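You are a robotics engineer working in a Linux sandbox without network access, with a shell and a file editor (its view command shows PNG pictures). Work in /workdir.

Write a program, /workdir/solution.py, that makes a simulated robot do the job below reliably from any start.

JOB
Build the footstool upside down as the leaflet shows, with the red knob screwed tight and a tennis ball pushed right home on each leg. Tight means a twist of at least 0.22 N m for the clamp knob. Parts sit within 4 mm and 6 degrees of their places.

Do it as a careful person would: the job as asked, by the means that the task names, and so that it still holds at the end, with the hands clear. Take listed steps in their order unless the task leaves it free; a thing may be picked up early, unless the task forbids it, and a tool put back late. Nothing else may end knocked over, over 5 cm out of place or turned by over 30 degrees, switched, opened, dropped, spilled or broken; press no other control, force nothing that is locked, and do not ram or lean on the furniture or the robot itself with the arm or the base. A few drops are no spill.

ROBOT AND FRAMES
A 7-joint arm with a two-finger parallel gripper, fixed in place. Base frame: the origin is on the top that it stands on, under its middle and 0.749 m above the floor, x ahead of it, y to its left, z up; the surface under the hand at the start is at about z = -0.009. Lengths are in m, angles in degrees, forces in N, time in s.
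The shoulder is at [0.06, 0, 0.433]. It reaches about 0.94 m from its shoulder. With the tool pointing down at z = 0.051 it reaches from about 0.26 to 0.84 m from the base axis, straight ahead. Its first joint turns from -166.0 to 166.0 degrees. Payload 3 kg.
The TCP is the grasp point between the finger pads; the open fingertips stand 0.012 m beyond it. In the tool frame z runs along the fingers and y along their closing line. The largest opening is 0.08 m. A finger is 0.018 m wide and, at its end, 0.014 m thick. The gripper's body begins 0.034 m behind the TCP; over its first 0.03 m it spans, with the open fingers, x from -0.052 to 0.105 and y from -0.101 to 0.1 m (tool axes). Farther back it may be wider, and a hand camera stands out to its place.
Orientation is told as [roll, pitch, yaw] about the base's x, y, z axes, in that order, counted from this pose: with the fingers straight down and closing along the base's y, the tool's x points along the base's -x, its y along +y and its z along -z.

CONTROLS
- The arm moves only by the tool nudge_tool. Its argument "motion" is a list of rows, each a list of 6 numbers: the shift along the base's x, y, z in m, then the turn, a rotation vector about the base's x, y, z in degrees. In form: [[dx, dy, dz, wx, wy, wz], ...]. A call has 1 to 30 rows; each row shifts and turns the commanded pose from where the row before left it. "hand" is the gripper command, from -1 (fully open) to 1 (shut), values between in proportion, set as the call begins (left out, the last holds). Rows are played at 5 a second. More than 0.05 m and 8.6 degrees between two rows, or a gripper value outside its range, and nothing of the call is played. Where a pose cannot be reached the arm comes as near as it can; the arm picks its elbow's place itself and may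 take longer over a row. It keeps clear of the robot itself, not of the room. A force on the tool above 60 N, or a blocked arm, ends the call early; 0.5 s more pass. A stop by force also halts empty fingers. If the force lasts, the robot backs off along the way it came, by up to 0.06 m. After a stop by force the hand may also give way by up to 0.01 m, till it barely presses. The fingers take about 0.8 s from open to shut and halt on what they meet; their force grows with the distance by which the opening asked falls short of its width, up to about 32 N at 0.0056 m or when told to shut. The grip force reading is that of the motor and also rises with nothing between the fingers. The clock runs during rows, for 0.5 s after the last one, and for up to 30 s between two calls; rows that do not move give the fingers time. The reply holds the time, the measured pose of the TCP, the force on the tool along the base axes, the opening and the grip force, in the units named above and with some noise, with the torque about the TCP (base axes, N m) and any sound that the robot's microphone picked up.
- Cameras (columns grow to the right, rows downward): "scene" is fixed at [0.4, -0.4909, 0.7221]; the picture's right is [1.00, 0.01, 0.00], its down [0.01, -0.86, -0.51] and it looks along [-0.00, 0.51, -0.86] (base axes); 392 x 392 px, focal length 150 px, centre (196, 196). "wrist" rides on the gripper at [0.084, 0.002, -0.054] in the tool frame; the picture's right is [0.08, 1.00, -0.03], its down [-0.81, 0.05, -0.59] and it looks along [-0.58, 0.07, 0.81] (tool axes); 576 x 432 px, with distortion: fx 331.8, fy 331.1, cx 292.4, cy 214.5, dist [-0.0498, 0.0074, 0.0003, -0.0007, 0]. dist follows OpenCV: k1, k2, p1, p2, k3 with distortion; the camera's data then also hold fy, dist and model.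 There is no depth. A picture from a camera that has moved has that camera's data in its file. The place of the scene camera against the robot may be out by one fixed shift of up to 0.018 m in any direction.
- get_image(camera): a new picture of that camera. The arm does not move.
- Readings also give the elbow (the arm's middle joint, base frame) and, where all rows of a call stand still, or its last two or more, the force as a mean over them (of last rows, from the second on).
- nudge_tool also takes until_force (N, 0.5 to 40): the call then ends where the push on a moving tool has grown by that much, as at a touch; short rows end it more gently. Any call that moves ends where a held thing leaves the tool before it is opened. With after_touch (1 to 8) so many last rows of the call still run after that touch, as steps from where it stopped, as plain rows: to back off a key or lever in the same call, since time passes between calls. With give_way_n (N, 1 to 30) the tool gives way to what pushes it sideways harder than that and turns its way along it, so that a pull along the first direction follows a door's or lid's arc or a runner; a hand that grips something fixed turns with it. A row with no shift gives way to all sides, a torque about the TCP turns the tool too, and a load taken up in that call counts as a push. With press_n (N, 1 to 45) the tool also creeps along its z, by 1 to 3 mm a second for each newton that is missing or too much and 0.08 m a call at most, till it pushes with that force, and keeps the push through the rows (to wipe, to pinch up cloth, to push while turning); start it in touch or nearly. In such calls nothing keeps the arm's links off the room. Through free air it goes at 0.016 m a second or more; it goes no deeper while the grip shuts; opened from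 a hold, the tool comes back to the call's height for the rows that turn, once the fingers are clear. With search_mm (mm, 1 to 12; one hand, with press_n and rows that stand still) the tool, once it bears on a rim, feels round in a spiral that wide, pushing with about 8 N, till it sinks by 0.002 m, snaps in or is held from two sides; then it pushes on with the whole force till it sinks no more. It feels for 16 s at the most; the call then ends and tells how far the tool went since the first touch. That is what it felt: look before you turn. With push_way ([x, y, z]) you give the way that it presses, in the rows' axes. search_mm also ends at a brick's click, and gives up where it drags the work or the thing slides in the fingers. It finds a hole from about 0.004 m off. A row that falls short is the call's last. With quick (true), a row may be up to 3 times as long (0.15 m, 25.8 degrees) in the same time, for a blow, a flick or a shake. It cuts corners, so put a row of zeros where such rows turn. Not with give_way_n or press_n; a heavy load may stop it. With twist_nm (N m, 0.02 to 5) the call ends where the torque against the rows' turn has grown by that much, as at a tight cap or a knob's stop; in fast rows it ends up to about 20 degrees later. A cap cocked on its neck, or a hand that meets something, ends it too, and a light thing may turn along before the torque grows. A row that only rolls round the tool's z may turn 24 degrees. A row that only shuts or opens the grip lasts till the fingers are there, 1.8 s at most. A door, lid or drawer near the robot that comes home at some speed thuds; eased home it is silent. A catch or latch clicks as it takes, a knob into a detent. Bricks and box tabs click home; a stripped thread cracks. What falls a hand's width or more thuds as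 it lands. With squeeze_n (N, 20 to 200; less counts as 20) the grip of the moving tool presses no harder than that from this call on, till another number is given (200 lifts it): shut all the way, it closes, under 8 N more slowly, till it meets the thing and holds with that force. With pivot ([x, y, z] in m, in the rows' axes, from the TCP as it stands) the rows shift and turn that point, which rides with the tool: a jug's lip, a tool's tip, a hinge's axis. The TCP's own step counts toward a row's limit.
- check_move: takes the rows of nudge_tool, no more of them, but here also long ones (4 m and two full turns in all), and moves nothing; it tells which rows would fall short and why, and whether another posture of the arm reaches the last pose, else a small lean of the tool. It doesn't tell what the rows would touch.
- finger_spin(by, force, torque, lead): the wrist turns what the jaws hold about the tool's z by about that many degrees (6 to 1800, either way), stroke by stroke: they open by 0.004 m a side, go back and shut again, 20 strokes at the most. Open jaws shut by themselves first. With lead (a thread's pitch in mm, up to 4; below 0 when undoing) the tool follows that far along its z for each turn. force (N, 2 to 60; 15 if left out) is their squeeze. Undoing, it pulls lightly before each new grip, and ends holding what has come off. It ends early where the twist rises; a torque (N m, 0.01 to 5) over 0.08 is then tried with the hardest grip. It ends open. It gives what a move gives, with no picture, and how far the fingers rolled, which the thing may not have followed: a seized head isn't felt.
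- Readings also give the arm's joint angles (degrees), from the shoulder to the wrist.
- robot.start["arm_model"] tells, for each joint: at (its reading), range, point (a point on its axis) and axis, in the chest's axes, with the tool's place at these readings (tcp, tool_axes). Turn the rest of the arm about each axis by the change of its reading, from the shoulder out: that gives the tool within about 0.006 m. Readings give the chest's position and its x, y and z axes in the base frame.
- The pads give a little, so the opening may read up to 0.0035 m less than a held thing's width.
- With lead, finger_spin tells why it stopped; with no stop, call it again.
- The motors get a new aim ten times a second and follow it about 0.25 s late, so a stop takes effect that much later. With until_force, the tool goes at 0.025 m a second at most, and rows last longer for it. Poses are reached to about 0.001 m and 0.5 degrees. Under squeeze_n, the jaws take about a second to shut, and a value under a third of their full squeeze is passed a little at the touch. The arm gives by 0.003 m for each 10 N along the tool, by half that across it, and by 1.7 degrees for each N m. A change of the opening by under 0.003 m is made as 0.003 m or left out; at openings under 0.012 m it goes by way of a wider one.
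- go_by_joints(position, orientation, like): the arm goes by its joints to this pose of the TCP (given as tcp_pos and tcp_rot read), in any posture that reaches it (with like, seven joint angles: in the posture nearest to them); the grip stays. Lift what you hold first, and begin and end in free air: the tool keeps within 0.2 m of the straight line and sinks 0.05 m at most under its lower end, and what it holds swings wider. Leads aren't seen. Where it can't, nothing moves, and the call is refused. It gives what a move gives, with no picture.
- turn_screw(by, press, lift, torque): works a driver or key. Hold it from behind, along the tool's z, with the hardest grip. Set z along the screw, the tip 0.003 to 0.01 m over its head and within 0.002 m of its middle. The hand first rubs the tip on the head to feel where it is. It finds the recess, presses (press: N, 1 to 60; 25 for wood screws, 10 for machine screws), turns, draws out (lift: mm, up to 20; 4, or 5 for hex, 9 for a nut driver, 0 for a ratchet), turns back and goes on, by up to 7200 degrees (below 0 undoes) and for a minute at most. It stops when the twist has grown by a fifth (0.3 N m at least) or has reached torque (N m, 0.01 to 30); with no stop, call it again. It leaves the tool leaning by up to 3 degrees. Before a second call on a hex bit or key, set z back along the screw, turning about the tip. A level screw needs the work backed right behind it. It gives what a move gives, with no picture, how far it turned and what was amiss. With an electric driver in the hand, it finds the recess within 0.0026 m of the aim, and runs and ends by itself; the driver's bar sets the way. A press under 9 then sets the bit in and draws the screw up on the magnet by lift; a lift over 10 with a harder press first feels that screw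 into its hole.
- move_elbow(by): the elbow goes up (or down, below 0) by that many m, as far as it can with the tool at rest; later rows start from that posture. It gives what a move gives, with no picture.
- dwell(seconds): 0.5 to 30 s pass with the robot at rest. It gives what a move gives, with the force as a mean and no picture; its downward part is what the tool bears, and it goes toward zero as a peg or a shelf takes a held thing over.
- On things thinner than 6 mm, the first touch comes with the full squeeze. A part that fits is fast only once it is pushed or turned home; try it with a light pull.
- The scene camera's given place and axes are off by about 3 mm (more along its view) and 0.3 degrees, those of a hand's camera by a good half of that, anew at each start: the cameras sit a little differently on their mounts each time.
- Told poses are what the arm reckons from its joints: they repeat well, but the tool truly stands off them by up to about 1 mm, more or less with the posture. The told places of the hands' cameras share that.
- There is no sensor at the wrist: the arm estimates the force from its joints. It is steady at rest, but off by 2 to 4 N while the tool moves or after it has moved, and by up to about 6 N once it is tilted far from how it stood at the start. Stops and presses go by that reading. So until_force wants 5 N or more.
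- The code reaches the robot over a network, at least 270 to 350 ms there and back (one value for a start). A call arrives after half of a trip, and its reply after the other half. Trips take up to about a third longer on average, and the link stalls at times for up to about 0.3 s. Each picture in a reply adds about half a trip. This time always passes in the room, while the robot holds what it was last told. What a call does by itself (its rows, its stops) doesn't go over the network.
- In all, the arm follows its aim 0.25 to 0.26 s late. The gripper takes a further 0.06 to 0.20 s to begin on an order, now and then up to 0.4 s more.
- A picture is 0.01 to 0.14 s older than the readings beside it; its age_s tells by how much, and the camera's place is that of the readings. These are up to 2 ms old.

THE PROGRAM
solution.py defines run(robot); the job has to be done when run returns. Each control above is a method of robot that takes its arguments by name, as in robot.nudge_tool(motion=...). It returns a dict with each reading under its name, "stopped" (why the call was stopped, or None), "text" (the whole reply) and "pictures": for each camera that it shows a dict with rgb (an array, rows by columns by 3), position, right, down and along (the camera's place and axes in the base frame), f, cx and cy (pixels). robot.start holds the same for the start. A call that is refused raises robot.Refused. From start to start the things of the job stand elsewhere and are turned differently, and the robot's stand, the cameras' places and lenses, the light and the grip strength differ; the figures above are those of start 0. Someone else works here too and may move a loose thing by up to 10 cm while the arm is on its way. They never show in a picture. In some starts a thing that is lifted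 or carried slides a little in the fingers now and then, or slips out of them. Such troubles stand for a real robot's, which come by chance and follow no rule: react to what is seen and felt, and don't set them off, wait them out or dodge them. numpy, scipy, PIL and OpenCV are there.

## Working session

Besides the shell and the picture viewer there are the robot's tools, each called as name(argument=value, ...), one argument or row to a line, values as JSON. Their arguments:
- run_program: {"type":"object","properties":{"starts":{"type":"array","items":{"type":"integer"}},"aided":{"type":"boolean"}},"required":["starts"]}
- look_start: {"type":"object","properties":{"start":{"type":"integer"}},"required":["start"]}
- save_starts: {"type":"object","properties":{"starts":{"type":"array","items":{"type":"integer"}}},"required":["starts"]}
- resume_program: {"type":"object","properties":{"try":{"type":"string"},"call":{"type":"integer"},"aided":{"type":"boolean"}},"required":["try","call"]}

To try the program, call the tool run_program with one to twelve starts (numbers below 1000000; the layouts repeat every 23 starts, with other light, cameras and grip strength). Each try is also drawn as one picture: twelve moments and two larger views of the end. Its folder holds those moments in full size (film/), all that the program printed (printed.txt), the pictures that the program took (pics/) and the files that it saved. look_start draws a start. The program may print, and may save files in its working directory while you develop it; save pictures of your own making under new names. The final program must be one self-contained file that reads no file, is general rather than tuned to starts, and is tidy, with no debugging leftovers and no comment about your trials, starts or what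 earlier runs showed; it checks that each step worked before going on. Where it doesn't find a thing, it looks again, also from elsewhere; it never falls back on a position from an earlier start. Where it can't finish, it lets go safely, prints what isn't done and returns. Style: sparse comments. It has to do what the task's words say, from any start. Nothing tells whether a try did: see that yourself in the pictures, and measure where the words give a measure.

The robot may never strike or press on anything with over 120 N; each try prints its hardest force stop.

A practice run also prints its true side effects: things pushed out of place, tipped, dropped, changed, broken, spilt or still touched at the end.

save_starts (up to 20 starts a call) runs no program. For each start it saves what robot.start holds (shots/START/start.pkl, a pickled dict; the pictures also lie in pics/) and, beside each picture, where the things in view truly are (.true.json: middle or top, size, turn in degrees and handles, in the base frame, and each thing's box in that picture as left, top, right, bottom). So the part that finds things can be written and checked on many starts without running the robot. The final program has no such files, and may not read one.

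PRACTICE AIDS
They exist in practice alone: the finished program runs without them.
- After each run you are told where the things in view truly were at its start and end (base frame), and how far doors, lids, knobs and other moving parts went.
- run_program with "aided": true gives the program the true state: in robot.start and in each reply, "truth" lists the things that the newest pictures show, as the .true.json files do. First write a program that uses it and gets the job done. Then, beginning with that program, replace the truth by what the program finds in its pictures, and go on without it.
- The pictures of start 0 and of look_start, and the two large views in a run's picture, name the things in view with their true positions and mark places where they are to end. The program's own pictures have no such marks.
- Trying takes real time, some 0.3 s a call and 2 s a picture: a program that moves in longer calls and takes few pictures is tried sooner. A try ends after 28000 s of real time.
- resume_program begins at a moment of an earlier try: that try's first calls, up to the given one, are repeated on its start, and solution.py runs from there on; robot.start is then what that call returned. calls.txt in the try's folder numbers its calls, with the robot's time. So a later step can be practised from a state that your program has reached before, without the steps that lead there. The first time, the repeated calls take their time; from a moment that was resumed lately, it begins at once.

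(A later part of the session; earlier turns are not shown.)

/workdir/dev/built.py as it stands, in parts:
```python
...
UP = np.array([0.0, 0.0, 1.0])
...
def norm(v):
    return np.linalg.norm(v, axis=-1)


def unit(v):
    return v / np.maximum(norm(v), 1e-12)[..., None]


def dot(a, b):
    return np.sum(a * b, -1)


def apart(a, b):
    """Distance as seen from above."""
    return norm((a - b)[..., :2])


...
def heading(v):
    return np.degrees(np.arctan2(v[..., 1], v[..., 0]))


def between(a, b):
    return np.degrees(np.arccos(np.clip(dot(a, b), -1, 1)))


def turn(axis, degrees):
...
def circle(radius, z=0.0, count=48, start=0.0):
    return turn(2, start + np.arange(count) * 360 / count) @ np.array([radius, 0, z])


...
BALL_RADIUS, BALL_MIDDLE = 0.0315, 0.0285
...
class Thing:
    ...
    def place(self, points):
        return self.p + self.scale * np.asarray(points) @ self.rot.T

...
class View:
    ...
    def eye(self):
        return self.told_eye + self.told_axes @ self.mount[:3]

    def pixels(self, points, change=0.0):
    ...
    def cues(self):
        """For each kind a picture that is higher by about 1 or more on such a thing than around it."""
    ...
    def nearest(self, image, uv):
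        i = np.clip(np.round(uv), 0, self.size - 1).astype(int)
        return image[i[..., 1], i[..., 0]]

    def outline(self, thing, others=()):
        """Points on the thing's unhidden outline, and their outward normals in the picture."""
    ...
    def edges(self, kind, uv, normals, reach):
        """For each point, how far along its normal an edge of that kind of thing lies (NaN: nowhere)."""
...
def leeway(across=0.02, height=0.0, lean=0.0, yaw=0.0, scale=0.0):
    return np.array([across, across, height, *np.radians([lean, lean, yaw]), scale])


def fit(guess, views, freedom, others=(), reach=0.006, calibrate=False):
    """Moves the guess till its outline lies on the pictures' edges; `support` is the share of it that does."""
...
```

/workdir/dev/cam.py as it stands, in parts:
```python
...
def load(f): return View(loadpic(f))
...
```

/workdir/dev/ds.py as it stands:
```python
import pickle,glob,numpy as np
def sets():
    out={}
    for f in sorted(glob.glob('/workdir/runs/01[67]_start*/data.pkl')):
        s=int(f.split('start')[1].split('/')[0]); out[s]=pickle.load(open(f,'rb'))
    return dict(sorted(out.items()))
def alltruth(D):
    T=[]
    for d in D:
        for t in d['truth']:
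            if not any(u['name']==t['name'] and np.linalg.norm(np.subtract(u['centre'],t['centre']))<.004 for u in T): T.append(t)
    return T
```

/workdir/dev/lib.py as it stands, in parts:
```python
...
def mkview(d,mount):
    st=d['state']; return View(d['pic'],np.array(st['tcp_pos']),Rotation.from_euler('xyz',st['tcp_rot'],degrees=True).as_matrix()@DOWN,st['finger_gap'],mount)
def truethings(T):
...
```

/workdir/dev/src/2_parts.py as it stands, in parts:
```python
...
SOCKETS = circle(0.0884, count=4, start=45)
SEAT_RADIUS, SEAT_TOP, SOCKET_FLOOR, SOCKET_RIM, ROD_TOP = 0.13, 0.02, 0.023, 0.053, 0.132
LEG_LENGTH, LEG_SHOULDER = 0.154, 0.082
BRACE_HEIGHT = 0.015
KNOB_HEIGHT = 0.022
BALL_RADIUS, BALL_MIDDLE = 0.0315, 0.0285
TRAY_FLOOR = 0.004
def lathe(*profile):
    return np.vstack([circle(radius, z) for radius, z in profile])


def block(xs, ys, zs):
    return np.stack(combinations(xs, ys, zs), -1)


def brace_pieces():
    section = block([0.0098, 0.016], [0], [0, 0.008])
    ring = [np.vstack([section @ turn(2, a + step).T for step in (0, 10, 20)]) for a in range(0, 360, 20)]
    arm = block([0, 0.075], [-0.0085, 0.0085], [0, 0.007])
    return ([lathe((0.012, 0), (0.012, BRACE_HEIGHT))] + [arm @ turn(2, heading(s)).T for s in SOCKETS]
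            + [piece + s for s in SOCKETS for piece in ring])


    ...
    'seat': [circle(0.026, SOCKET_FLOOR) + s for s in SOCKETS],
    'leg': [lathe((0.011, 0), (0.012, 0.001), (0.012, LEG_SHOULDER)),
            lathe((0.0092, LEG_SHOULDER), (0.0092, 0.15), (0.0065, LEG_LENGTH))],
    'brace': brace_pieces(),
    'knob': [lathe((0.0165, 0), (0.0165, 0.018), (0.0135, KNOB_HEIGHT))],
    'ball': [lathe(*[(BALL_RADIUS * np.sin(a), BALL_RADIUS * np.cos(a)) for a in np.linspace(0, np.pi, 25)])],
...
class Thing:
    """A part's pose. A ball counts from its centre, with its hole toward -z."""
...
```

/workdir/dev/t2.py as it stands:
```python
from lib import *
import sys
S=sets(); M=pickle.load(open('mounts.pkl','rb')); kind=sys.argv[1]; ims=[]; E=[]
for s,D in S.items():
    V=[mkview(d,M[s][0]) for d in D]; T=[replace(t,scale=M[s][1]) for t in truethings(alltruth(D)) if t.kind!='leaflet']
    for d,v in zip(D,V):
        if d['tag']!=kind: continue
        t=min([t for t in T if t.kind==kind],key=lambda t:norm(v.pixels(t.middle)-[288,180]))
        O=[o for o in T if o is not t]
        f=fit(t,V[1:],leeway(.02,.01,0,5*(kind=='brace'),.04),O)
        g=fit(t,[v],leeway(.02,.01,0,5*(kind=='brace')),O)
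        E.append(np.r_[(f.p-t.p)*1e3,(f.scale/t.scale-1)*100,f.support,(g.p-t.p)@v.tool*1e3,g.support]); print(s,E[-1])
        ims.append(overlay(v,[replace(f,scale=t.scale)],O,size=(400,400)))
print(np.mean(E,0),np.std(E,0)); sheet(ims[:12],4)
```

View /workdir/tmp/a.png

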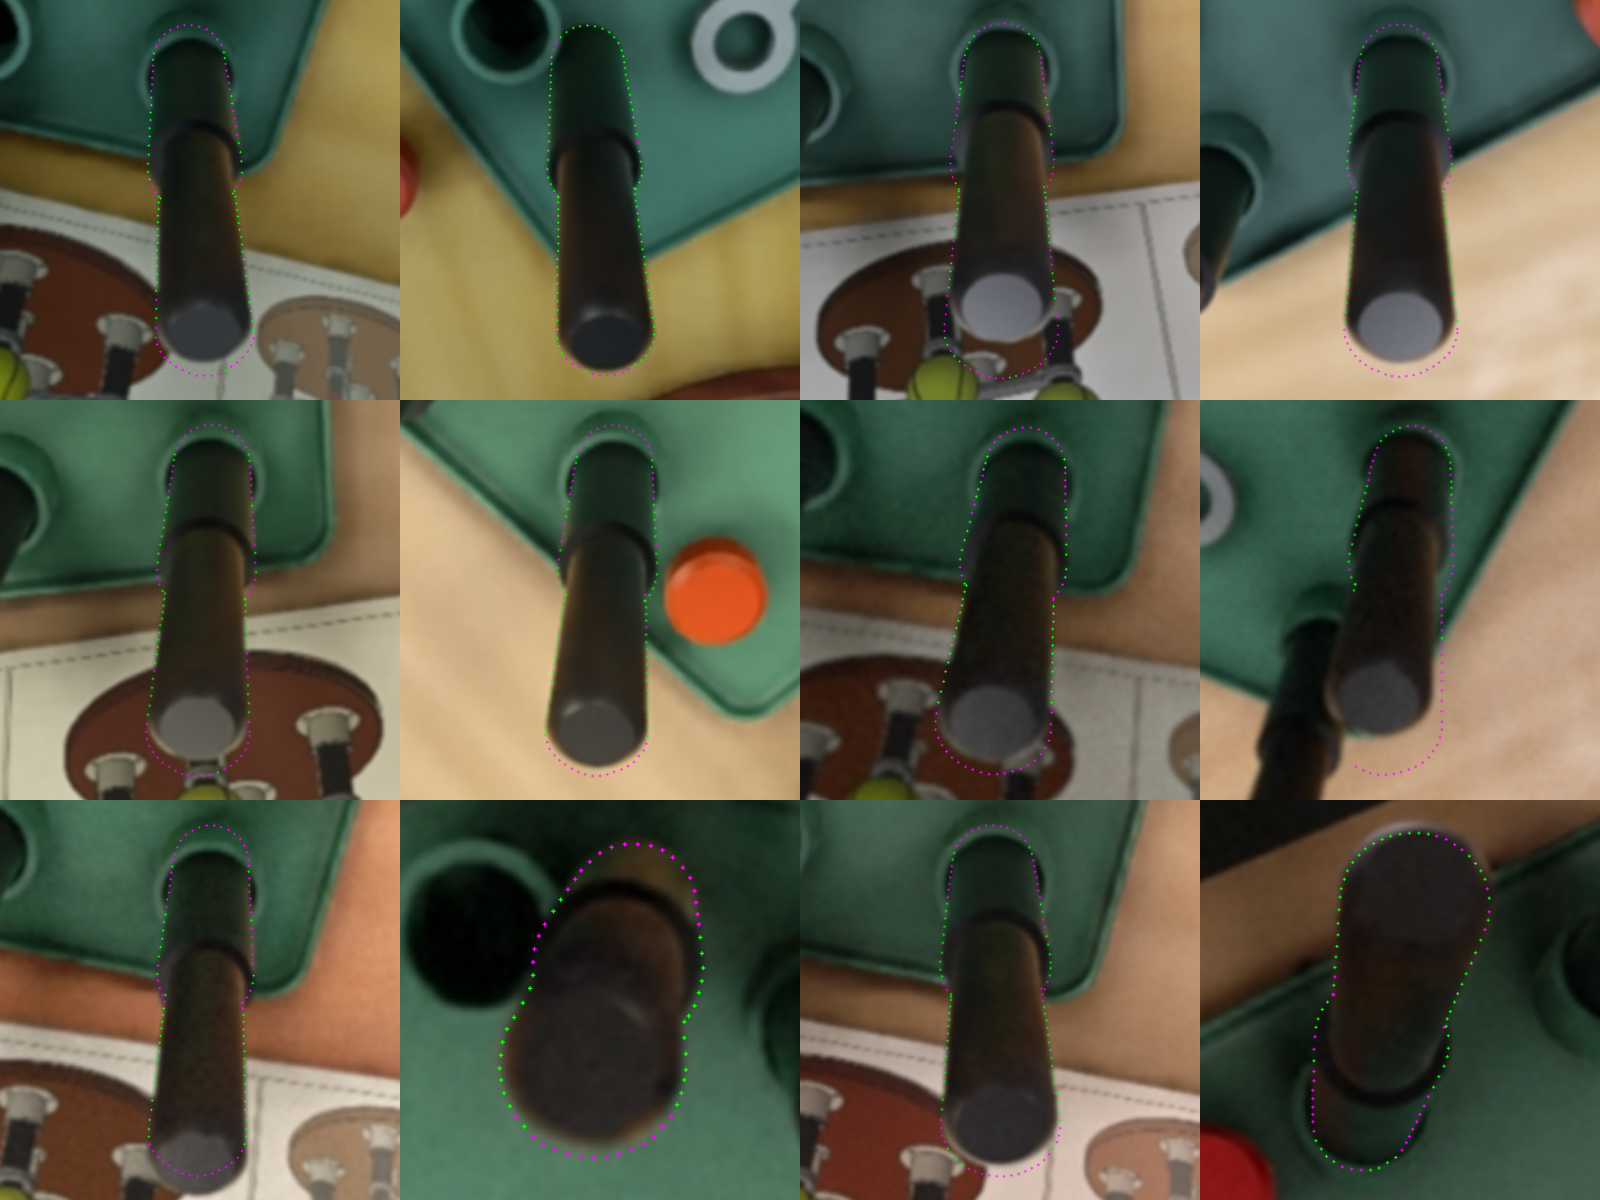

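```bash
cd /workdir/dev && cat > t3.py <<'E'
from lib import *
import json
S=sets(); M=pickle.load(open('mounts.pkl','rb')); R={}
for s,D in S.items():
    V=[mkview(d,M[s][0]) for d in D]; T=[t for t in truethings(alltruth(D)) if t.kind!='leaflet']
    for d,v in zip(D,V):
        for t in T:
            if t.kind!='leg': continue
            P,N=v.outline(t,[o for o in T if o is not t])
            if len(P)<30: continue
            o=v.edges('leg',v.pixels(P),N,5)*((P-v.eye)@v.told_axes[:,2])/v.focal[0]*1e3; z=(P-t.p)[:,2]/t.scale
            ang=between(unit(v.eye-t.middle),UP); far=norm(v.eye-t.middle)>.4
            for name,m in dict(thick=(z>.03)&(z<.078),thin=(z>.09)&(z<.147),cham=(z>.1499)&(z<.1539),top=z>.1539).items():
                R.setdefault((far,int(ang//15),name),[]).extend(o[m])
for k in sorted(R): print(k,len(R[k]),np.nanpercentile(R[k],[25,50,75]) if R[k] else '')
E
python3 t3.py 2>/dev/null| sed 's/np.//'; for k in ball knob brace; do python3 t2.py $k | tail -14; cp ../tmp/a.png ../tmp/$k.png; done; python3 -c "
import cv2,numpy as np
cv2.imwrite('../tmp/a.png',np.vstack([cv2.imread(f'../tmp/{k}.png')[:400] for k in ('ball','knob','brace')]))"
```

```text
(False_, 0, 'cham') 280 [-0.57 -0.21  0.29]
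(False_, 0, 'thick') 82 [-0.78 -0.03  1.18]
(False_, 0, 'thin') 131 [-0.54 -0.23  0.27]
(False_, 0, 'top') 0 
(False_, 1, 'cham') 893 [-0.57  0.03  0.52]
(False_, 1, 'thick') 940 [-0.93 -0.3   0.62]
(False_, 1, 'thin') 1800 [-0.73 -0.2   0.26]
(False_, 1, 'top') 257 [-0.72  0.04  0.63]
(False_, 2, 'cham') 202 [-0.48 -0.04  0.45]
(False_, 2, 'thick') 915 [-1.04 -0.51  0.13]
(False_, 2, 'thin') 1543 [-0.69 -0.29  0.21]
(False_, 2, 'top') 168 [-0.22  0.14  0.41]
(False_, 3, 'cham') 25 [-1.71 -1.09  1.26]
(False_, 3, 'thick') 890 [-1.19 -0.4   0.35]
(False_, 3, 'thin') 797 [-1.06 -0.53  0.24]
(False_, 3, 'top') 31 [-2.6  -1.73 -0.36]
(False_, 4, 'cham') 9 [-0.43 -0.03  0.28]
(False_, 4, 'thick') 187 [-0.88 -0.38  0.22]
(False_, 4, 'thin') 185 [-1.38 -0.61 -0.23]
(False_, 4, 'top') 10 [0.49 0.55 0.58]
(True_, 0, 'cham') 47 [-1.03 -0.37  0.51]
(True_, 0, 'thick') 26 [-1.42 -0.12  1.01]
(True_, 0, 'thin') 32 [-0.32  0.24  0.9 ]
(True_, 0, 'top') 0 
(True_, 1, 'cham') 379 [-0.83 -0.38  0.08]
(True_, 1, 'thick') 505 [-1.53 -0.84  0.05]
(True_, 1, 'thin') 648 [-1.13 -0.59 -0.05]
(True_, 1, 'top') 0 
(True_, 2, 'cham') 318 [-0.92 -0.4   0.43]
(True_, 2, 'thick') 1121 [-1.67 -0.89 -0.08]
(True_, 2, 'thin') 1321 [-1.12 -0.56  0.05]
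(True_, 2, 'top') 116 [-1.17 -0.18  1.11]
(True_, 3, 'cham') 9 [-1.28 -1.04 -0.23]
(True_, 3, 'thick') 205 [-1.44 -0.55  0.31]
(True_, 3, 'thin') 99 [-1.7  -0.42  0.81]
(True_, 3, 'top') 11 [-0.45  1.    1.65]
(True_, 4, 'cham') 0 
(True_, 4, 'thick') 60 [-1.77 -0.71 -0.41]
(True_, 4, 'thin') 11 [-0.47 -0.4  -0.32]
(True_, 4, 'top') 0 
0 [-0.64  0.11  0.64 -0.41  0.97 -0.77  0.79  0.61  1.  ]
2 [ 0.53  0.14  1.01 -0.4   0.98 -0.16 -0.48  0.41  0.98]
3 [-1.08 -0.48  0.72 -0.59  0.97 -1.64  0.25  0.48  1.  ]
5 [ 0.85  0.07 -0.15 -0.81  0.92  0.09 -0.12  1.94  0.98]
6 [ 0.2  -1.62  0.12 -0.49  0.94  0.12 -1.46  0.74  0.98]
8 [-0.34  0.08  1.17 -0.68  0.83 -0.44  0.34  0.53  0.79]
9 [ 0.29  0.   -0.32 -0.55  0.97 -1.05 -0.2   1.73  0.93]
12 [-0.2  -1.25  0.74  0.11  0.8   1.16 -0.44 -0.41  0.7 ]
14 [ 1.07  0.45  0.6  -0.29  0.84 -1.65 -1.28  6.45  0.77]
16 [ 1.29  0.9  -3.75 -3.62  0.76 -3.04 -0.68 10.98  0.84]
17 [ 0.97 -0.79 -1.77 -0.05  0.81  1.04 -0.77  1.5   0.74]
19 [ 1.79 -1.2  -0.26 -0.51  0.86  1.72 -0.46  1.22  0.82]
21 [-2.72 -3.09  1.35 -1.68  0.77  1.58  0.93  1.89  0.89]
[ 0.16 -0.52  0.01 -0.77  0.88 -0.23 -0.28  2.16  0.88] [1.14 1.02 1.34 0.92 0.08 1.35 0.69 3.01 0.1 ]
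0 [-0.13  0.18  4.21 -5.43  0.94 -6.77  0.85  7.75  0.98]
2 [ 1.07 -0.27  4.66 -4.15  0.91 -4.55 -1.16  4.07  1.  ]
3 [-0.3  -0.97  4.3  -5.06  0.98 -5.54  1.07  5.87  0.98]
5 [ 0.92 -0.01  2.27 -4.57  0.85 -3.43 -0.59  8.13  1.  ]
6 [ 0.32 -0.28  3.32 -4.05  0.89 -3.86 -0.06  4.69  1.  ]
8 [  0.04  -1.03   5.62  -4.43   0.84 -10.03   2.16  15.14   0.53]
9 [ 0.15 -0.21  3.9  -4.9   0.91 -7.61  0.07  9.42  1.  ]
12 [ 1.11 -1.44  4.   -4.33  0.88 -3.2   1.76  5.48  0.92]
14 [-0.38 -1.02  4.35 -4.25  0.94 -2.8   0.27  4.44  1.  ]
16 [ 1.05  1.55  3.67 -4.46  0.9  -2.44 -0.02  6.34  0.98]
17 [ 0.81 -0.63  1.6  -4.34  0.95 -4.67  0.27  7.89  0.93]
19 [ 0.44 -0.94  4.17 -4.54  0.91 -3.81  0.76  6.62  0.98]
21 [ 2.66 -1.35  4.16 -4.65  0.89 -3.78  3.07  6.33  0.96]
[ 0.6  -0.49  3.86 -4.55  0.91 -4.81  0.65  7.09  0.94] [0.78 0.77 0.98 0.37 0.04 2.09 1.11 2.77 0.12]
0 [-0.34  0.2   0.77  0.29  0.84 -0.3   0.25 -0.81  0.82]
2 [ 1.46 -0.12  1.12  0.44  0.85  1.14 -1.39 -2.28  0.83]
3 [ 0.2  -1.18  1.03  0.24  0.74  1.09  0.69 -1.41  0.81]
5 [ 0.08 -0.68 -0.05 -0.4   0.85 -0.11  0.72  1.17  0.85]
6 [ 0.54 -0.54  0.89  0.21  0.86 -0.48 -0.32 -0.87  0.84]
8 [-0.39 -0.67  1.33  0.2   0.87 -0.15  0.75 -1.27  0.82]
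9 [ 0.4  -1.04  0.83  0.23  0.85  0.84  0.69 -1.21  0.8 ]
12 [ 1.26 -2.06  1.45  0.24  0.71  3.11  0.5  -2.46  0.68]
14 [ 0.09 -0.16  1.28  0.42  0.86  0.56 -0.24 -2.45  0.79]
16 [ 1.26  1.57  1.06  0.22  0.73  1.56 -1.24 -1.77  0.71]
17 [ 1.18 -0.71 -1.31  0.43  0.75  1.71  1.02  0.4   0.78]
19 [ 0.12 -1.2  -0.2   0.32  0.87  1.43  0.62 -0.91  0.83]
21 [ 2.49 -2.    0.42 -0.21  0.74  2.36  2.4  -0.33  0.86]
[ 0.64 -0.66  0.66  0.2   0.81  0.98  0.34 -1.09  0.8 ] [0.8  0.91 0.75 0.23 0.06 1.04 0.95 1.03 0.05]
```

View /workdir/tmp/a.png

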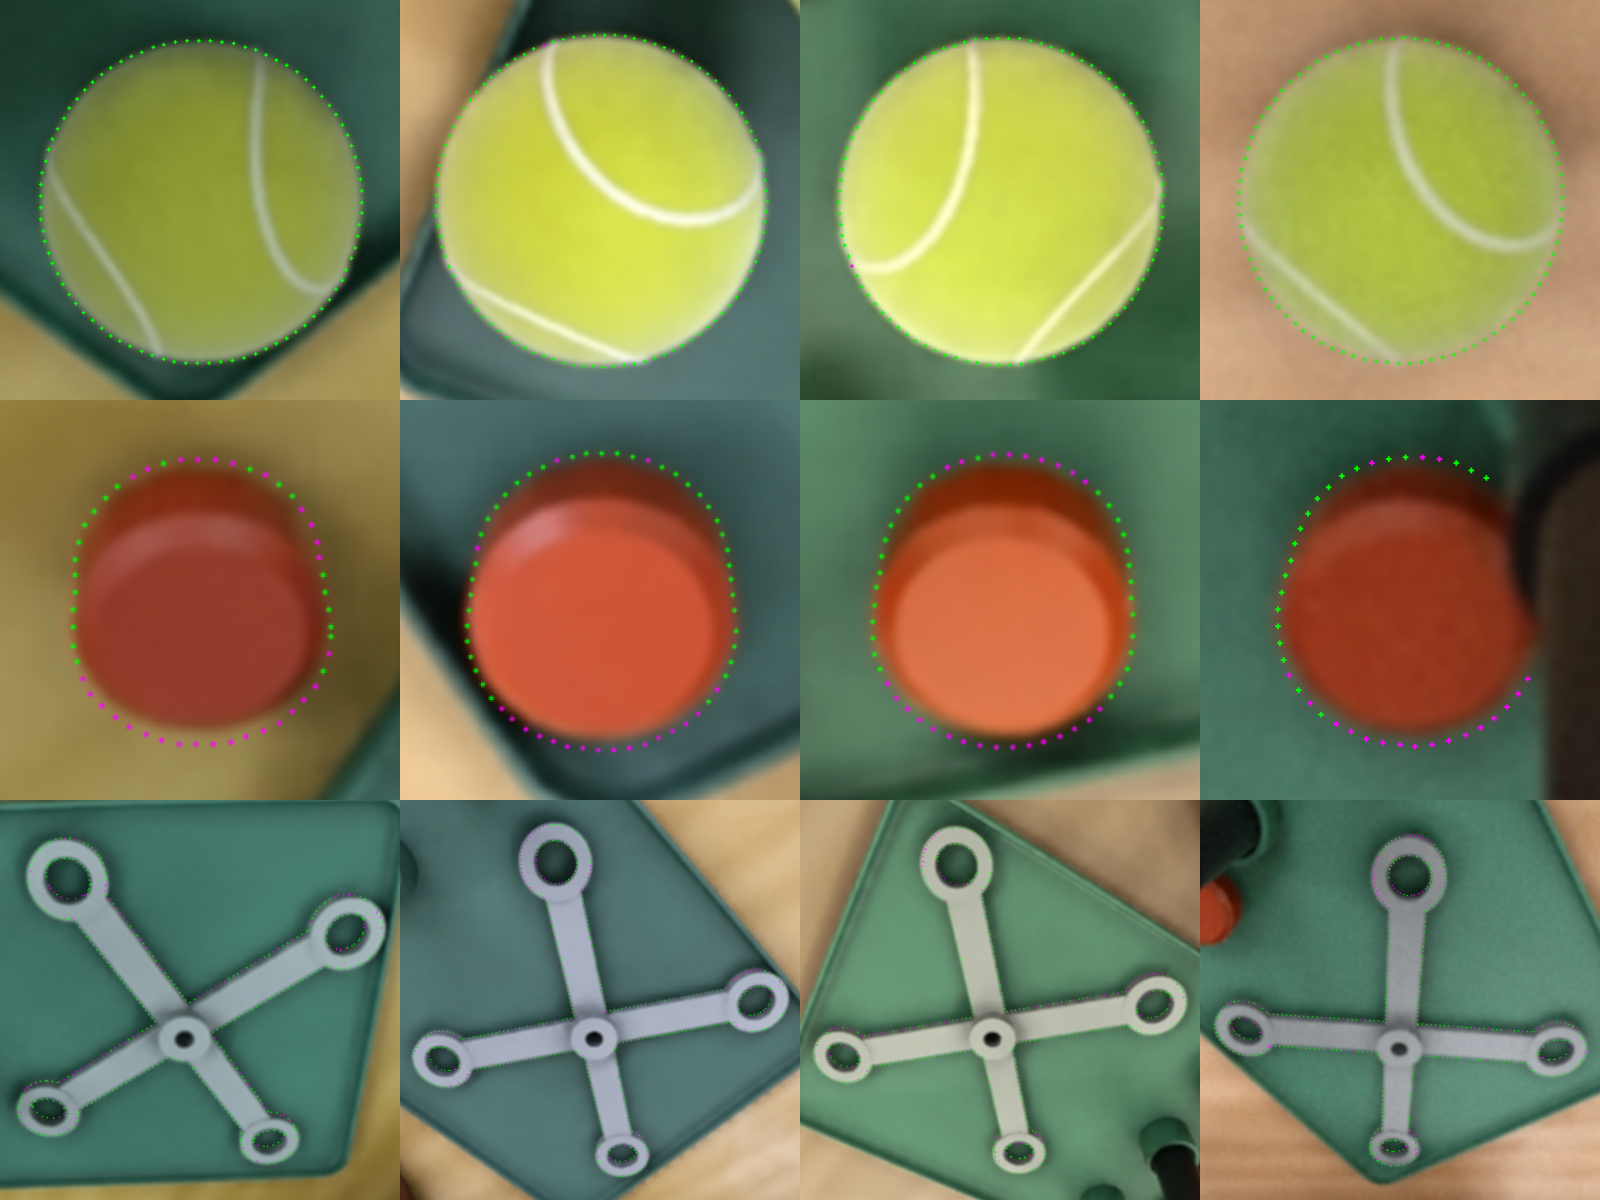

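```bash
cd /workdir/dev && python3 - <<'E'
import re
s=open('src/2_parts.py').read()
s=s.replace("section = block([0.0098, 0.016], [0], [0, 0.008])","section = block([0.01, 0.017], [0], [0.008])")
s=s.replace("[-0.0085, 0.0085], [0, 0.007])","[-0.0085, 0.0085], [0.007])")
s=s.replace("lathe((0.012, 0), (0.012, BRACE_HEIGHT))","lathe((0.012, 0.007), (0.012, BRACE_HEIGHT))")
s=s.replace("lathe((0.0165, 0), (0.0165, 0.018), (0.0135, KNOB_HEIGHT))","lathe((0.0162, 0.006), (0.0162, 0.019), (0.013, KNOB_HEIGHT))")
s=s.replace("0.0315, 0.0285","0.0312, 0.0285")
s=s.replace("lathe((0.011, 0), (0.012, 0.001), (0.012, LEG_SHOULDER))","lathe((0.0105, 0), (0.0116, 0.001), (0.0116, LEG_SHOULDER))").replace("lathe((0.0092, LEG_SHOULDER), (0.0092, 0.15)","lathe((0.0089, LEG_SHOULDER), (0.0089, 0.1503)")
open('src/2_parts.py','w').write(s)
E
cat > t3.py <<'E'
from lib import *
from scipy.optimize import least_squares
S=sets(); M=pickle.load(open('mounts.pkl','rb')); R={}
for s,D in S.items():
    if s in(17,21): continue
    V=[mkview(d,M[s][0]) for d in D]; T=[t for t in truethings(alltruth(D)) if t.kind!='leaflet']
    for t in T:
        if t.kind not in('knob','brace'): continue
        O=[o for o in T if o is not t]; W=[v for v in V if norm(v.eye-t.p)<.45]
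        f=fit(t,V,leeway(.02,0,0,5*(t.kind=='brace')),O)
        for v in W:
            P,N=v.outline(f,O)
            if len(P)<20: continue
            uv=v.pixels(P); o=v.edges(t.kind,uv,N,4); L=(P-f.p)@f.rot/f.scale; r=np.hypot(L[:,0],L[:,1])
            J=np.stack([dot(v.pixels(P+e*1e-3)-uv,N) for e in np.eye(3)],-1); A=np.c_[norm(J[:,:2]),J[:,2],o]
            ds=norm((L[:,None]-SOCKETS)[...,:2]).min(1)
            cl=dict(low=L[:,2]<.0061,high=abs(L[:,2]-.019)<1e-4,top=L[:,2]>.0219) if t.kind=='knob' else dict(inner=ds<.0105,outer=(ds>.016)&(L[:,2]>.0075)&(r>.03),arm=(r>.025)&(r<.068))
            for n,m in cl.items(): R.setdefault(n,[]).extend(A[m&np.isfinite(o)])
for n,A in R.items():
    A=np.array(A); print(n,len(A),least_squares(lambda x:A[:,:2]@x-A[:,2],[0,0],loss='cauchy',f_scale=.5).x)
E
python3 t3.py
```

```text
inner 2625 [ 0.07 -0.35]
outer 3818 [ 0.01 -0.13]
arm 3642 [ 0.13 -0.54]
low 728 [ 0.14 -0.09]
high 719 [0.26 0.15]
top 57 [-0.17  0.91]
```

```bash
cd /workdir/dev && sed -i 's/(0.0162, 0.006), (0.0162, 0.019)/(0.0164, 0.006), (0.0164, 0.019)/; s/\[-0.0085, 0.0085\], \[0.007\]/[-0.0085, 0.0085], [0.0065]/' src/2_parts.py && cat > src/4_search.py <<'E'
# ---------------------------------------------------------------- finding things

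GRID = 0.004


def contrast(kind, views, places, probes):
    """Mean cue step from the inner to the outer probe points round each place, over the views that show them."""
    total, count = np.zeros(len(places)), np.zeros(len(places))
    for view in views:
        shown = ~view.nearest(view.blind, view.pixels(places))
        if not shown.any():
            continue
        here = places[shown, None]
        inner, outer = (view.pixels(here + offsets) for offsets in probes(unit(here - view.eye)))
        valid = ~(view.nearest(view.blind, inner) | view.nearest(view.blind, outer))
        step = view.nearest(view.cues[kind], inner) - view.nearest(view.cues[kind], outer)
        total[shown] += np.mean(np.clip(step, -1, 1) * valid, 1)
        count[shown] += np.mean(valid, 1)
    return total / (count + 0.06 * len(views))


def flat_probes(inner, outer):
    return lambda sight: (circle(inner, count=8), circle(outer, count=8))


def round_probes(inner, outer):
    def probes(sight):
        side = unit(np.cross(sight, [1.0, 0.0, 0.0]))
        ring = circle(1, count=10)
        ring = ring[:, :1] * side + ring[:, 1:2] * np.cross(sight, side)
        return inner * ring, outer * ring
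    return probes


def rod_probes(axis):
    def probes(sight):
        side = unit(np.cross(sight, axis))
        stations = np.linspace(-0.045, 0.07, 6)[:, None] * axis
        beyond = stations[-1] + 0.018 * np.cross(side, sight)
        return (np.vstack([stations, stations, stations[-1], stations[-1]]),
                np.concatenate([stations + 0.017 * side, stations - 0.017 * side, beyond, beyond], 1))
    return probes


def patch(centre, radius, z, step=GRID):
    steps = np.arange(-radius, radius + step / 2, step)
    return block(centre[0] + steps, centre[1] + steps, [z]), len(steps)


def peaks(score, places, spacing, count, least):
    score, found = score.copy(), []
    while len(found) < count and score.max() > least:
        found.append(score.argmax())
        score[apart(places, places[found[-1]]) < spacing] = -1
    return found


def candidates(kind, views, centre, radius, floor, scale):
    """Likely poses of upright things of a kind that stand at about that height, best first."""
    height, probes = {'seat': (SOCKET_FLOOR, flat_probes(0.02, 0.034)),
                      'brace': (0.008, flat_probes(0.0135, 0.023)),
                      'leg': (LEG_LENGTH / 2, rod_probes(UP)),
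                      'knob': (0.015, round_probes(0.008, 0.024)),
                      'ball': (BALL_MIDDLE, round_probes(0.022, 0.038))}[kind]
    places, side = patch(centre, radius, floor + height * scale)
    score = contrast(kind, views, places, probes)
    yaw = np.zeros(len(places))
    if kind in ('seat', 'brace'):
        yaws = np.arange(0, 90, 3)
        shifts = np.round(-scale * SOCKETS @ turn(2, -yaws) / GRID).astype(int)[..., :2]
        corners = np.array([[np.roll(score.reshape(side, side), s, (0, 1)).ravel() for s in four] for four in shifts])
        squares = (corners.min(1) + corners.mean(1)) / 2
        score, yaw = squares.max(0), yaws[squares.argmax(0)]
    feet = places if kind == 'ball' else places - UP * height * scale
    return [Thing(kind, feet[i], turn(2, yaw[i]), scale, score[i]) for i in peaks(score, places, 0.024, 8, 0.3)]
E
cat > t4.py <<'E'
from lib import *
import time
S=sets()
for s,D in S.items():
    mount=np.zeros(6); V=[mkview(d,mount) for d in D if d['tag'] in('survey','steep')]; T=truethings(alltruth(D)); t0=time.time()
    z0,k=-.005,1; line=f'{s:2}'
    for kind in('seat','brace','leg','knob','ball'):
        C=candidates(kind,V,np.array([.3,0]),.9,z0+(kind!='seat')*.003,k)
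        good=[];bad=[]
        for c in C:
            f=fit(c,V,leeway(.02,.01 if kind=='seat' else .003,0,5*(kind in('seat','brace')),.03*(kind=='seat')))
            e=min(apart(f.p,t.p) for t in T if t.kind==kind)
            (good if e<.008 else bad).append(f'{c.support:.2f}/{f.support:.2f}'.replace('0.','.')+(f'({e*1e3:.0f})' if e<.008 else ''))
            if kind=='seat' and c is C[0]: z1,k1=f.p[2],f.scale
        if kind=='seat': z0,k=z1,k1
        line+=f" {kind} {' '.join(good)}"+(f" X {' '.join(bad[:2])}" if bad else '')
    print(line,round(time.time()-t0))
E
python3 t4.py
```

```text
 0 seat .85/1.00(1) X .39/.60 .30/.45 brace .75/.99(1) X .32/.29 .31/.23 leg .89/.76(0) .88/.77(2) .74/.79(1) .70/.84(1) X .56/.33 .56/.33 knob .90/1.00(1) X .69/.46 .68/.31 ball .93/.98(2) .92/1.00(1) .92/.95(1) .92/.97(2) X .76/.30 .68/.33 15
 2 seat .78/1.00(2) X .34/.35 brace .72/.99(3) leg .89/.72(2) .87/.72(1) .81/.66(2) .81/.65(2) X .62/.48 .48/.24 knob .92/.95(3) X .60/.17 .55/.28 ball .93/1.00(1) .93/1.00(1) .91/1.00(1) .91/.97(1) X .66/.25 .65/.28 10
 3 seat  X .54/1.00 brace  X .57/.93 .35/.25 leg .90/.79(7) .89/.72(7) .60/.74(7) X .82/.70 .78/.79 knob  X .88/.99 .65/.72 ball  X .85/.91 .82/.97 12
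 5 seat .70/.55(5) X .39/.41 brace .54/.52(6) X .39/.24 leg .92/.55(6) .89/.57(6) .78/.71(8) .61/.62(2) X .82/.57 .70/.44 knob .93/.48(4) X .65/.27 .64/.29 ball .67/.79(5) .57/.53(4) X .91/.66 .90/.65 13
 6 seat .87/.99(3) X .34/.32 .33/.49 brace .78/.99(2) X .39/.31 leg .80/.70(2) .78/.71(5) .71/.65(2) .63/.59(6) X .60/.31 .60/.41 knob .91/.92(1) X .70/.27 .70/.44 ball .83/1.00(3) .80/.95(3) .80/.99(4) .74/.95(5) .71/.96(5) X .81/.54 .65/.30 12
 8 seat .80/1.00(5) X .32/.37 .31/.35 brace .76/.99(5) X .37/.24 leg .67/.63(2) .63/.68(2) .58/.50(1) X .75/.80 .62/.62 knob .90/.79(2) X .66/.23 .66/.26 ball  X .80/.23 .80/.97 11
 9 seat .84/1.00(2) X .30/.38 brace .75/.99(1) X .30/.24 leg .89/.81(3) .83/.67(2) .81/.85(4) .80/.71(4) X .60/.52 .60/.54 knob .91/1.00(3) X .72/.28 .72/.51 ball .92/1.00(4) .92/1.00(4) .91/.96(4) .87/.99(5) X .64/.46 .60/.57 12
12 seat .49/.87(7) X .35/.37 .33/.33 brace .51/.85(8) X .32/.26 leg .83/.65(6) .78/.62(7) .75/.73(6) .72/.78(7) .69/.78(7) X .61/.46 .60/.59 knob .87/.92(6) X .58/.44 .55/.63 ball .80/.88(6) .75/.73(7) .69/.86(6) .56/.80(6) X .75/.60 .59/.31 10
14 seat .80/.99(2) X .37/.33 brace .77/.99(3) X .31/.21 leg .88/.76(3) .87/.75(2) .85/.73(4) .80/.63(2) .50/.60(2) X .55/.29 .55/.52 knob .91/.96(2) X .70/.33 .70/.44 ball .92/.89(2) .92/.90(2) .92/.88(2) .91/.89(2) X .74/.24 .74/.26 11
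16 seat .55/.97(3) X .32/.36 brace .45/.95(4) X .35/.25 .34/.21 leg .74/.79(2) .73/.72(3) .73/.94(2) .71/.78(2) .70/.73(4) .68/.73(3) X .67/.49 .59/.37 knob .86/.93(3) X .73/.47 .67/.21 ball .75/1.00(2) .73/.83(3) .71/.94(3) .69/.94(3) .65/1.00(3) .60/.60(5) .58/.82(3) X .61/.45 11
17 seat .47/.98(4) brace .38/.91(5) X .40/.29 leg .78/.80(4) .75/.84(2) .72/.83(2) .66/.82(4) .65/.82(1) X .85/.79 .84/.74 knob .86/.99(4) X .60/.40 .60/.30 ball .88/.96(7) .80/.89(7) .73/.91(8) X .84/.87 .64/.35 13
19 seat .79/.99(4) X .36/.29 .31/.54 brace .74/.98(2) X .45/.27 .30/.33 leg .91/.76(2) .88/.72(2) X .70/.76 .60/.85 knob .92/.80(3) X .65/.29 .60/.00 ball .83/.95(7) .77/.97(7) .75/1.00(7) .72/.95(7) .50/.40(8) X .71/.96 .55/.42 13
21 seat .54/.88(4) X .31/.42 brace .41/.85(4) X .37/.27 leg .82/.81(4) .82/.75(4) .78/.72(4) .75/.68(4) .69/.68(6) X .60/.47 .60/.66 knob .90/.87(4) X .65/.41 .64/.30 ball .78/1.00(5) .73/.93(6) .70/.66(4) .62/.94(7) .60/.95(5) X .75/.48 .71/.23 12
```

```bash
cd /workdir/dev && sed -i "s/mount=np.zeros(6); V=\[mkview(d,mount) for d in D if/M=pickle.load(open('mounts.pkl','rb'))[s]; mount=M[0]; V=[mkview(d,mount) for d in D if/; s/z0,k=z1,k1/z0,k=M[2][2],M[1]/" t4.py && python3 t4.py
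```

```text
 0 seat .85/1.00(0) X .39/.58 brace .75/1.00(0) X .32/.26 .31/.16 leg .89/.75(0) .88/.76(0) .73/.80(0) .71/.79(1) X .56/.35 .56/.29 knob .90/1.00(1) X .70/.48 .69/.24 ball .93/1.00(0) .92/1.00(0) .92/.97(1) .92/.98(0) X .75/.29 .68/.32 16
 2 seat .77/1.00(1) X .32/.40 brace .75/.99(2) leg .89/.74(1) .87/.71(0) .82/.67(1) .81/.65(1) .76/.72(0) X .57/.50 .49/.21 knob .92/.98(2) X .59/.19 .56/.19 ball .93/1.00(1) .93/1.00(1) .91/1.00(0) .91/.98(1) X .68/.29 .67/.29 10
 3 seat .55/1.00(1) brace .50/.93(2) X .34/.25 leg .90/.78(1) .88/.73(0) .82/.70(2) .78/.78(3) .66/.70(2) .64/.73(0) .62/.77(1) X .60/.63 knob .88/1.00(1) X .60/.45 .60/.56 ball .85/.92(1) .82/.97(2) .81/.96(2) .79/.88(2) .43/.66(2) .40/.65(2) X .60/.75 .44/.32 11
 5 seat .81/1.00(1) X .41/.68 .32/.32 brace .78/.99(1) X .37/.25 .31/.28 leg .93/.78(1) .88/.74(1) .83/.69(1) .78/.78(1) .61/.71(0) X .68/.27 .66/.25 knob .93/.96(1) X .73/.37 .72/.39 ball .91/1.00(0) .90/1.00(1) .84/.97(1) .75/.89(1) .73/1.00(1) .65/1.00(0) X .70/.58 .53/.39 13
 6 seat .87/1.00(2) X .35/.30 .35/.45 brace .78/.99(1) X .42/.30 leg .79/.76(1) .78/.72(2) .70/.65(1) X .62/.36 .59/.22 knob .91/.96(1) X .70/.29 .70/.44 ball .84/1.00(2) .80/.95(1) .79/.99(1) .77/1.00(1) .72/.96(2) .68/.89(1) X .81/.51 .66/.30 10
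 8 seat .84/1.00(1) X .33/.31 .32/.21 brace .78/.99(1) X .38/.24 .31/.20 leg .72/.75(1) .69/.65(1) .65/.69(1) .62/.60(1) X .61/.36 .57/.25 knob .89/.80(1) X .66/.33 .66/.30 ball .80/.97(1) .75/.91(1) .75/.86(0) .75/.95(0) X .81/.29 .80/.48 11
 9 seat .84/1.00(0) brace .74/.99(1) leg .89/.83(0) .84/.73(0) .82/.85(0) .80/.71(1) X .60/.50 .60/.48 knob .91/1.00(0) X .71/.27 .70/.29 ball .92/1.00(1) .92/1.00(1) .90/.96(1) .86/.99(1) X .65/.49 .61/.21 10
12 seat .52/1.00(2) X .37/.41 .36/.32 brace .53/.95(2) X .37/.27 leg .82/.71(3) .76/.67(3) .75/.71(3) .71/.77(2) .59/.69(1) X .68/.51 .60/.61 knob .88/.97(1) X .58/.61 .55/.69 ball .79/.95(1) .75/.82(1) .75/.83(1) .70/.90(1) .46/.53(7) X .59/.42 .57/.34 9
14 seat .83/1.00(1) X .38/.33 .31/.37 brace .75/.99(0) leg .88/.75(0) .87/.76(1) .85/.73(0) .79/.62(1) .54/.74(0) .54/.65(1) X .55/.27 .51/.29 knob .91/.98(2) X .71/.42 .71/.34 ball .92/.93(1) .92/.90(2) .91/.91(1) .91/.92(2) X .78/.28 .75/.38 10
16 seat .56/1.00(1) X .32/.38 brace .56/.96(2) X .36/.26 .33/.19 leg .73/.79(1) .73/.91(2) .72/.73(3) .70/.75(1) .68/.76(0) .67/.80(1) .61/.51(8) X .71/.47 knob .85/.99(2) X .69/.42 .68/.19 ball .75/1.00(2) .73/.84(3) .69/.94(3) .68/1.00(3) .58/.66(2) .57/.92(4) .57/.94(3) X .60/.54 11
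17 seat .47/1.00(0) brace .39/.91(1) X .34/.30 leg .85/.78(3) .84/.74(4) .78/.86(2) .78/.85(1) .75/.85(1) .69/.82(1) X .60/.26 .60/.18 knob .86/1.00(0) X .64/.43 .62/.23 ball .88/1.00(2) .83/.92(2) .81/.91(1) .63/.93(2) X .65/.40 .44/.38 11
19 seat .84/1.00(1) X .32/.71 .31/.31 brace .78/.99(1) X .42/.28 .32/.33 leg .91/.78(1) .89/.72(1) .71/.77(2) .60/.84(5) .60/.85(4) X .56/.32 .56/.42 knob .93/.83(1) X .65/.28 .64/.24 ball .83/.96(2) .78/.98(2) .75/1.00(2) .74/.95(2) .71/.98(1) .68/1.00(2) .53/.98(2) X .53/.48 12
21 seat .58/1.00(1) X .30/.37 brace .48/.92(1) X .36/.24 leg .82/.80(1) .82/.74(1) .79/.72(1) .75/.70(1) .73/.72(1) .60/.80(1) X .60/.65 .60/.59 knob .90/.96(1) X .65/.26 .65/.39 ball .78/1.00(1) .72/.95(2) .69/.48(4) .60/.98(2) .57/1.00(1) X .75/.42 .74/.30 10
```

```bash
cd /workdir/dev && cat > t5.py <<'E'
from lib import *
S=sets(); M=pickle.load(open('mounts.pkl','rb')); ims=[]; pl=[]
def poly(im,v,P,c):
    P=np.vstack([P,P[:1]]); Q=np.vstack([np.linspace(a,b,10) for a,b in zip(P,P[1:])]); cv2.polylines(im,[np.round(v.pixels(Q)).astype('i4')],False,c)
for s,D in S.items():
    V=[mkview(d,M[s][0]) for d in D if d['tag'] in('survey','steep')]; TT=alltruth(D); T=truethings(TT); lf=[t for t in T if t.kind=='leaflet'][0]
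    tr=[t for t in TT if t['name']=='tennis ball tray'][0]; se=[t for t in T if t.kind=='seat'][0]
    print(s,[t['size'] for t in TT if 'leaflet' in t['name']],(tr['centre']-lf.p)@lf.rot,round(tr['yaw']-heading(lf.rot[:,0])),(se.p-lf.p)@lf.rot,[((t.p-lf.p)@lf.rot)[:2] for t in T if t.kind in('brace',)])
    if s in(3,17,8,14):
        v=min(V,key=lambda v:norm(v.pixels(lf.p+UP*.1)-[288,200])); im=v.rgb[...,::-1].astype('u1').copy()
        poly(im,v,lf.place([[-.2025,-.093,0],[.2025,-.093,0],[.2025,.093,0],[-.2025,.093,0]]),(0,0,255))
        poly(im,v,lf.place([[-.2025,-.093,0],[.2025,-.093,0],[.2025,.03,.256],[-.2025,.03,.256]]),(255,0,0)); im[v.blind]//=2; ims.append(cv2.resize(im,(480,360)))
        v=min(V,key=lambda v:norm(v.pixels(np.array([0.05,.1,.1]))-[288,200])); im=v.rgb[...,::-1].astype('u1').copy()
        poly(im,v,np.array([[-.2,-.135,.1],[.15,-.135,.1],[.15,.215,.1],[-.2,.215,.1]]),(0,0,255)); pl.append(cv2.resize(im,(480,360)))
lon,lat=np.meshgrid(np.arange(0,360,.375),np.arange(90,-90,-.5)); U=turn(2,lon)@turn(1,-lat)@np.array([1.,0,0]); B=[]
for ss in ((0,2,3),(5,6,9,19)):
  acc=0;w=0
  for s in ss:
    D=S[s]; T=[replace(t,scale=M[s][1]) for t in truethings(alltruth(D)) if t.kind=='ball']
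    for d in D:
        if d['tag']!='ball': continue
        v=mkview(d,M[s][0])
        for t in T:
            t=fit(t,[v],leeway(.02,.005))
            if t.support<.9: continue
            P=t.place(U*BALL_RADIUS); uv=v.pixels(P); ok=(dot(U@t.rot.T,unit(v.eye-P))>.3)&~v.nearest(v.blind,uv)
            acc=acc+v.nearest(v.rgb,uv)*ok[...,None]; w=w+ok[...,None]
  B.append((acc/np.maximum(w,1))[...,::-1].astype('u1'))
cv2.imwrite('../tmp/a.png',np.vstack([np.hstack(ims),np.hstack(pl),np.hstack(B)]))
E
python3 t5.py
```

```text
0 [[0.402, 0.184, 0.254]] [ 0.01 -0.25  0.01] 2 [ 0.31 -0.23  0.  ] [array([ 0.64, -0.31])]
2 [[0.389, 0.179, 0.246]] [ 0.01 -0.25  0.01] -3 [ 0.31 -0.24  0.  ] [array([ 0.61, -0.28])]
3 [[0.401, 0.184, 0.254]] [ 0.03 -0.24  0.01] -3 [ 0.3  -0.24  0.  ] [array([ 0.55, -0.31])]
5 [[0.401, 0.184, 0.253]] [ 0.03 -0.25  0.01] 1 [ 0.29 -0.22  0.  ] [array([ 0.62, -0.24])]
6 [[0.391, 0.179, 0.247]] [-0.01 -0.25  0.01] -3 [ 0.26 -0.24  0.  ] [array([ 0.53, -0.33])]
8 [[0.402, 0.184, 0.254]] [ 0.01 -0.25  0.01] 1 [ 0.3  -0.22  0.  ] [array([ 0.66, -0.31])]
9 [[0.413, 0.189, 0.261]] [ 0.01 -0.24  0.01] 0 [ 0.3  -0.24  0.  ] [array([ 0.59, -0.27])]
12 [[0.401, 0.184, 0.253]] [ 0.02 -0.25  0.01] -2 [ 0.29 -0.22  0.  ] [array([ 0.59, -0.28])]
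14 [[0.419, 0.192, 0.265]] [ 0.01 -0.25  0.01] 3 [ 0.3  -0.24  0.  ] [array([ 0.62, -0.24])]
16 [[0.402, 0.184, 0.254]] [ 0.02 -0.25  0.01] -1 [ 0.3  -0.22  0.  ] [array([ 0.62, -0.31])]
17 [[0.399, 0.183, 0.252]] [ 0.01 -0.25  0.01] 1 [ 0.31 -0.23  0.  ] [array([ 0.61, -0.23])]
19 [[0.402, 0.184, 0.254]] [ 0.01 -0.25  0.01] 3 [ 0.3  -0.24  0.  ] [array([ 0.59, -0.3 ])]
21 [[0.388, 0.178, 0.245]] [ 0.01 -0.25  0.01] -6 [ 0.29 -0.23  0.  ] [array([ 0.58, -0.2 ])]
```

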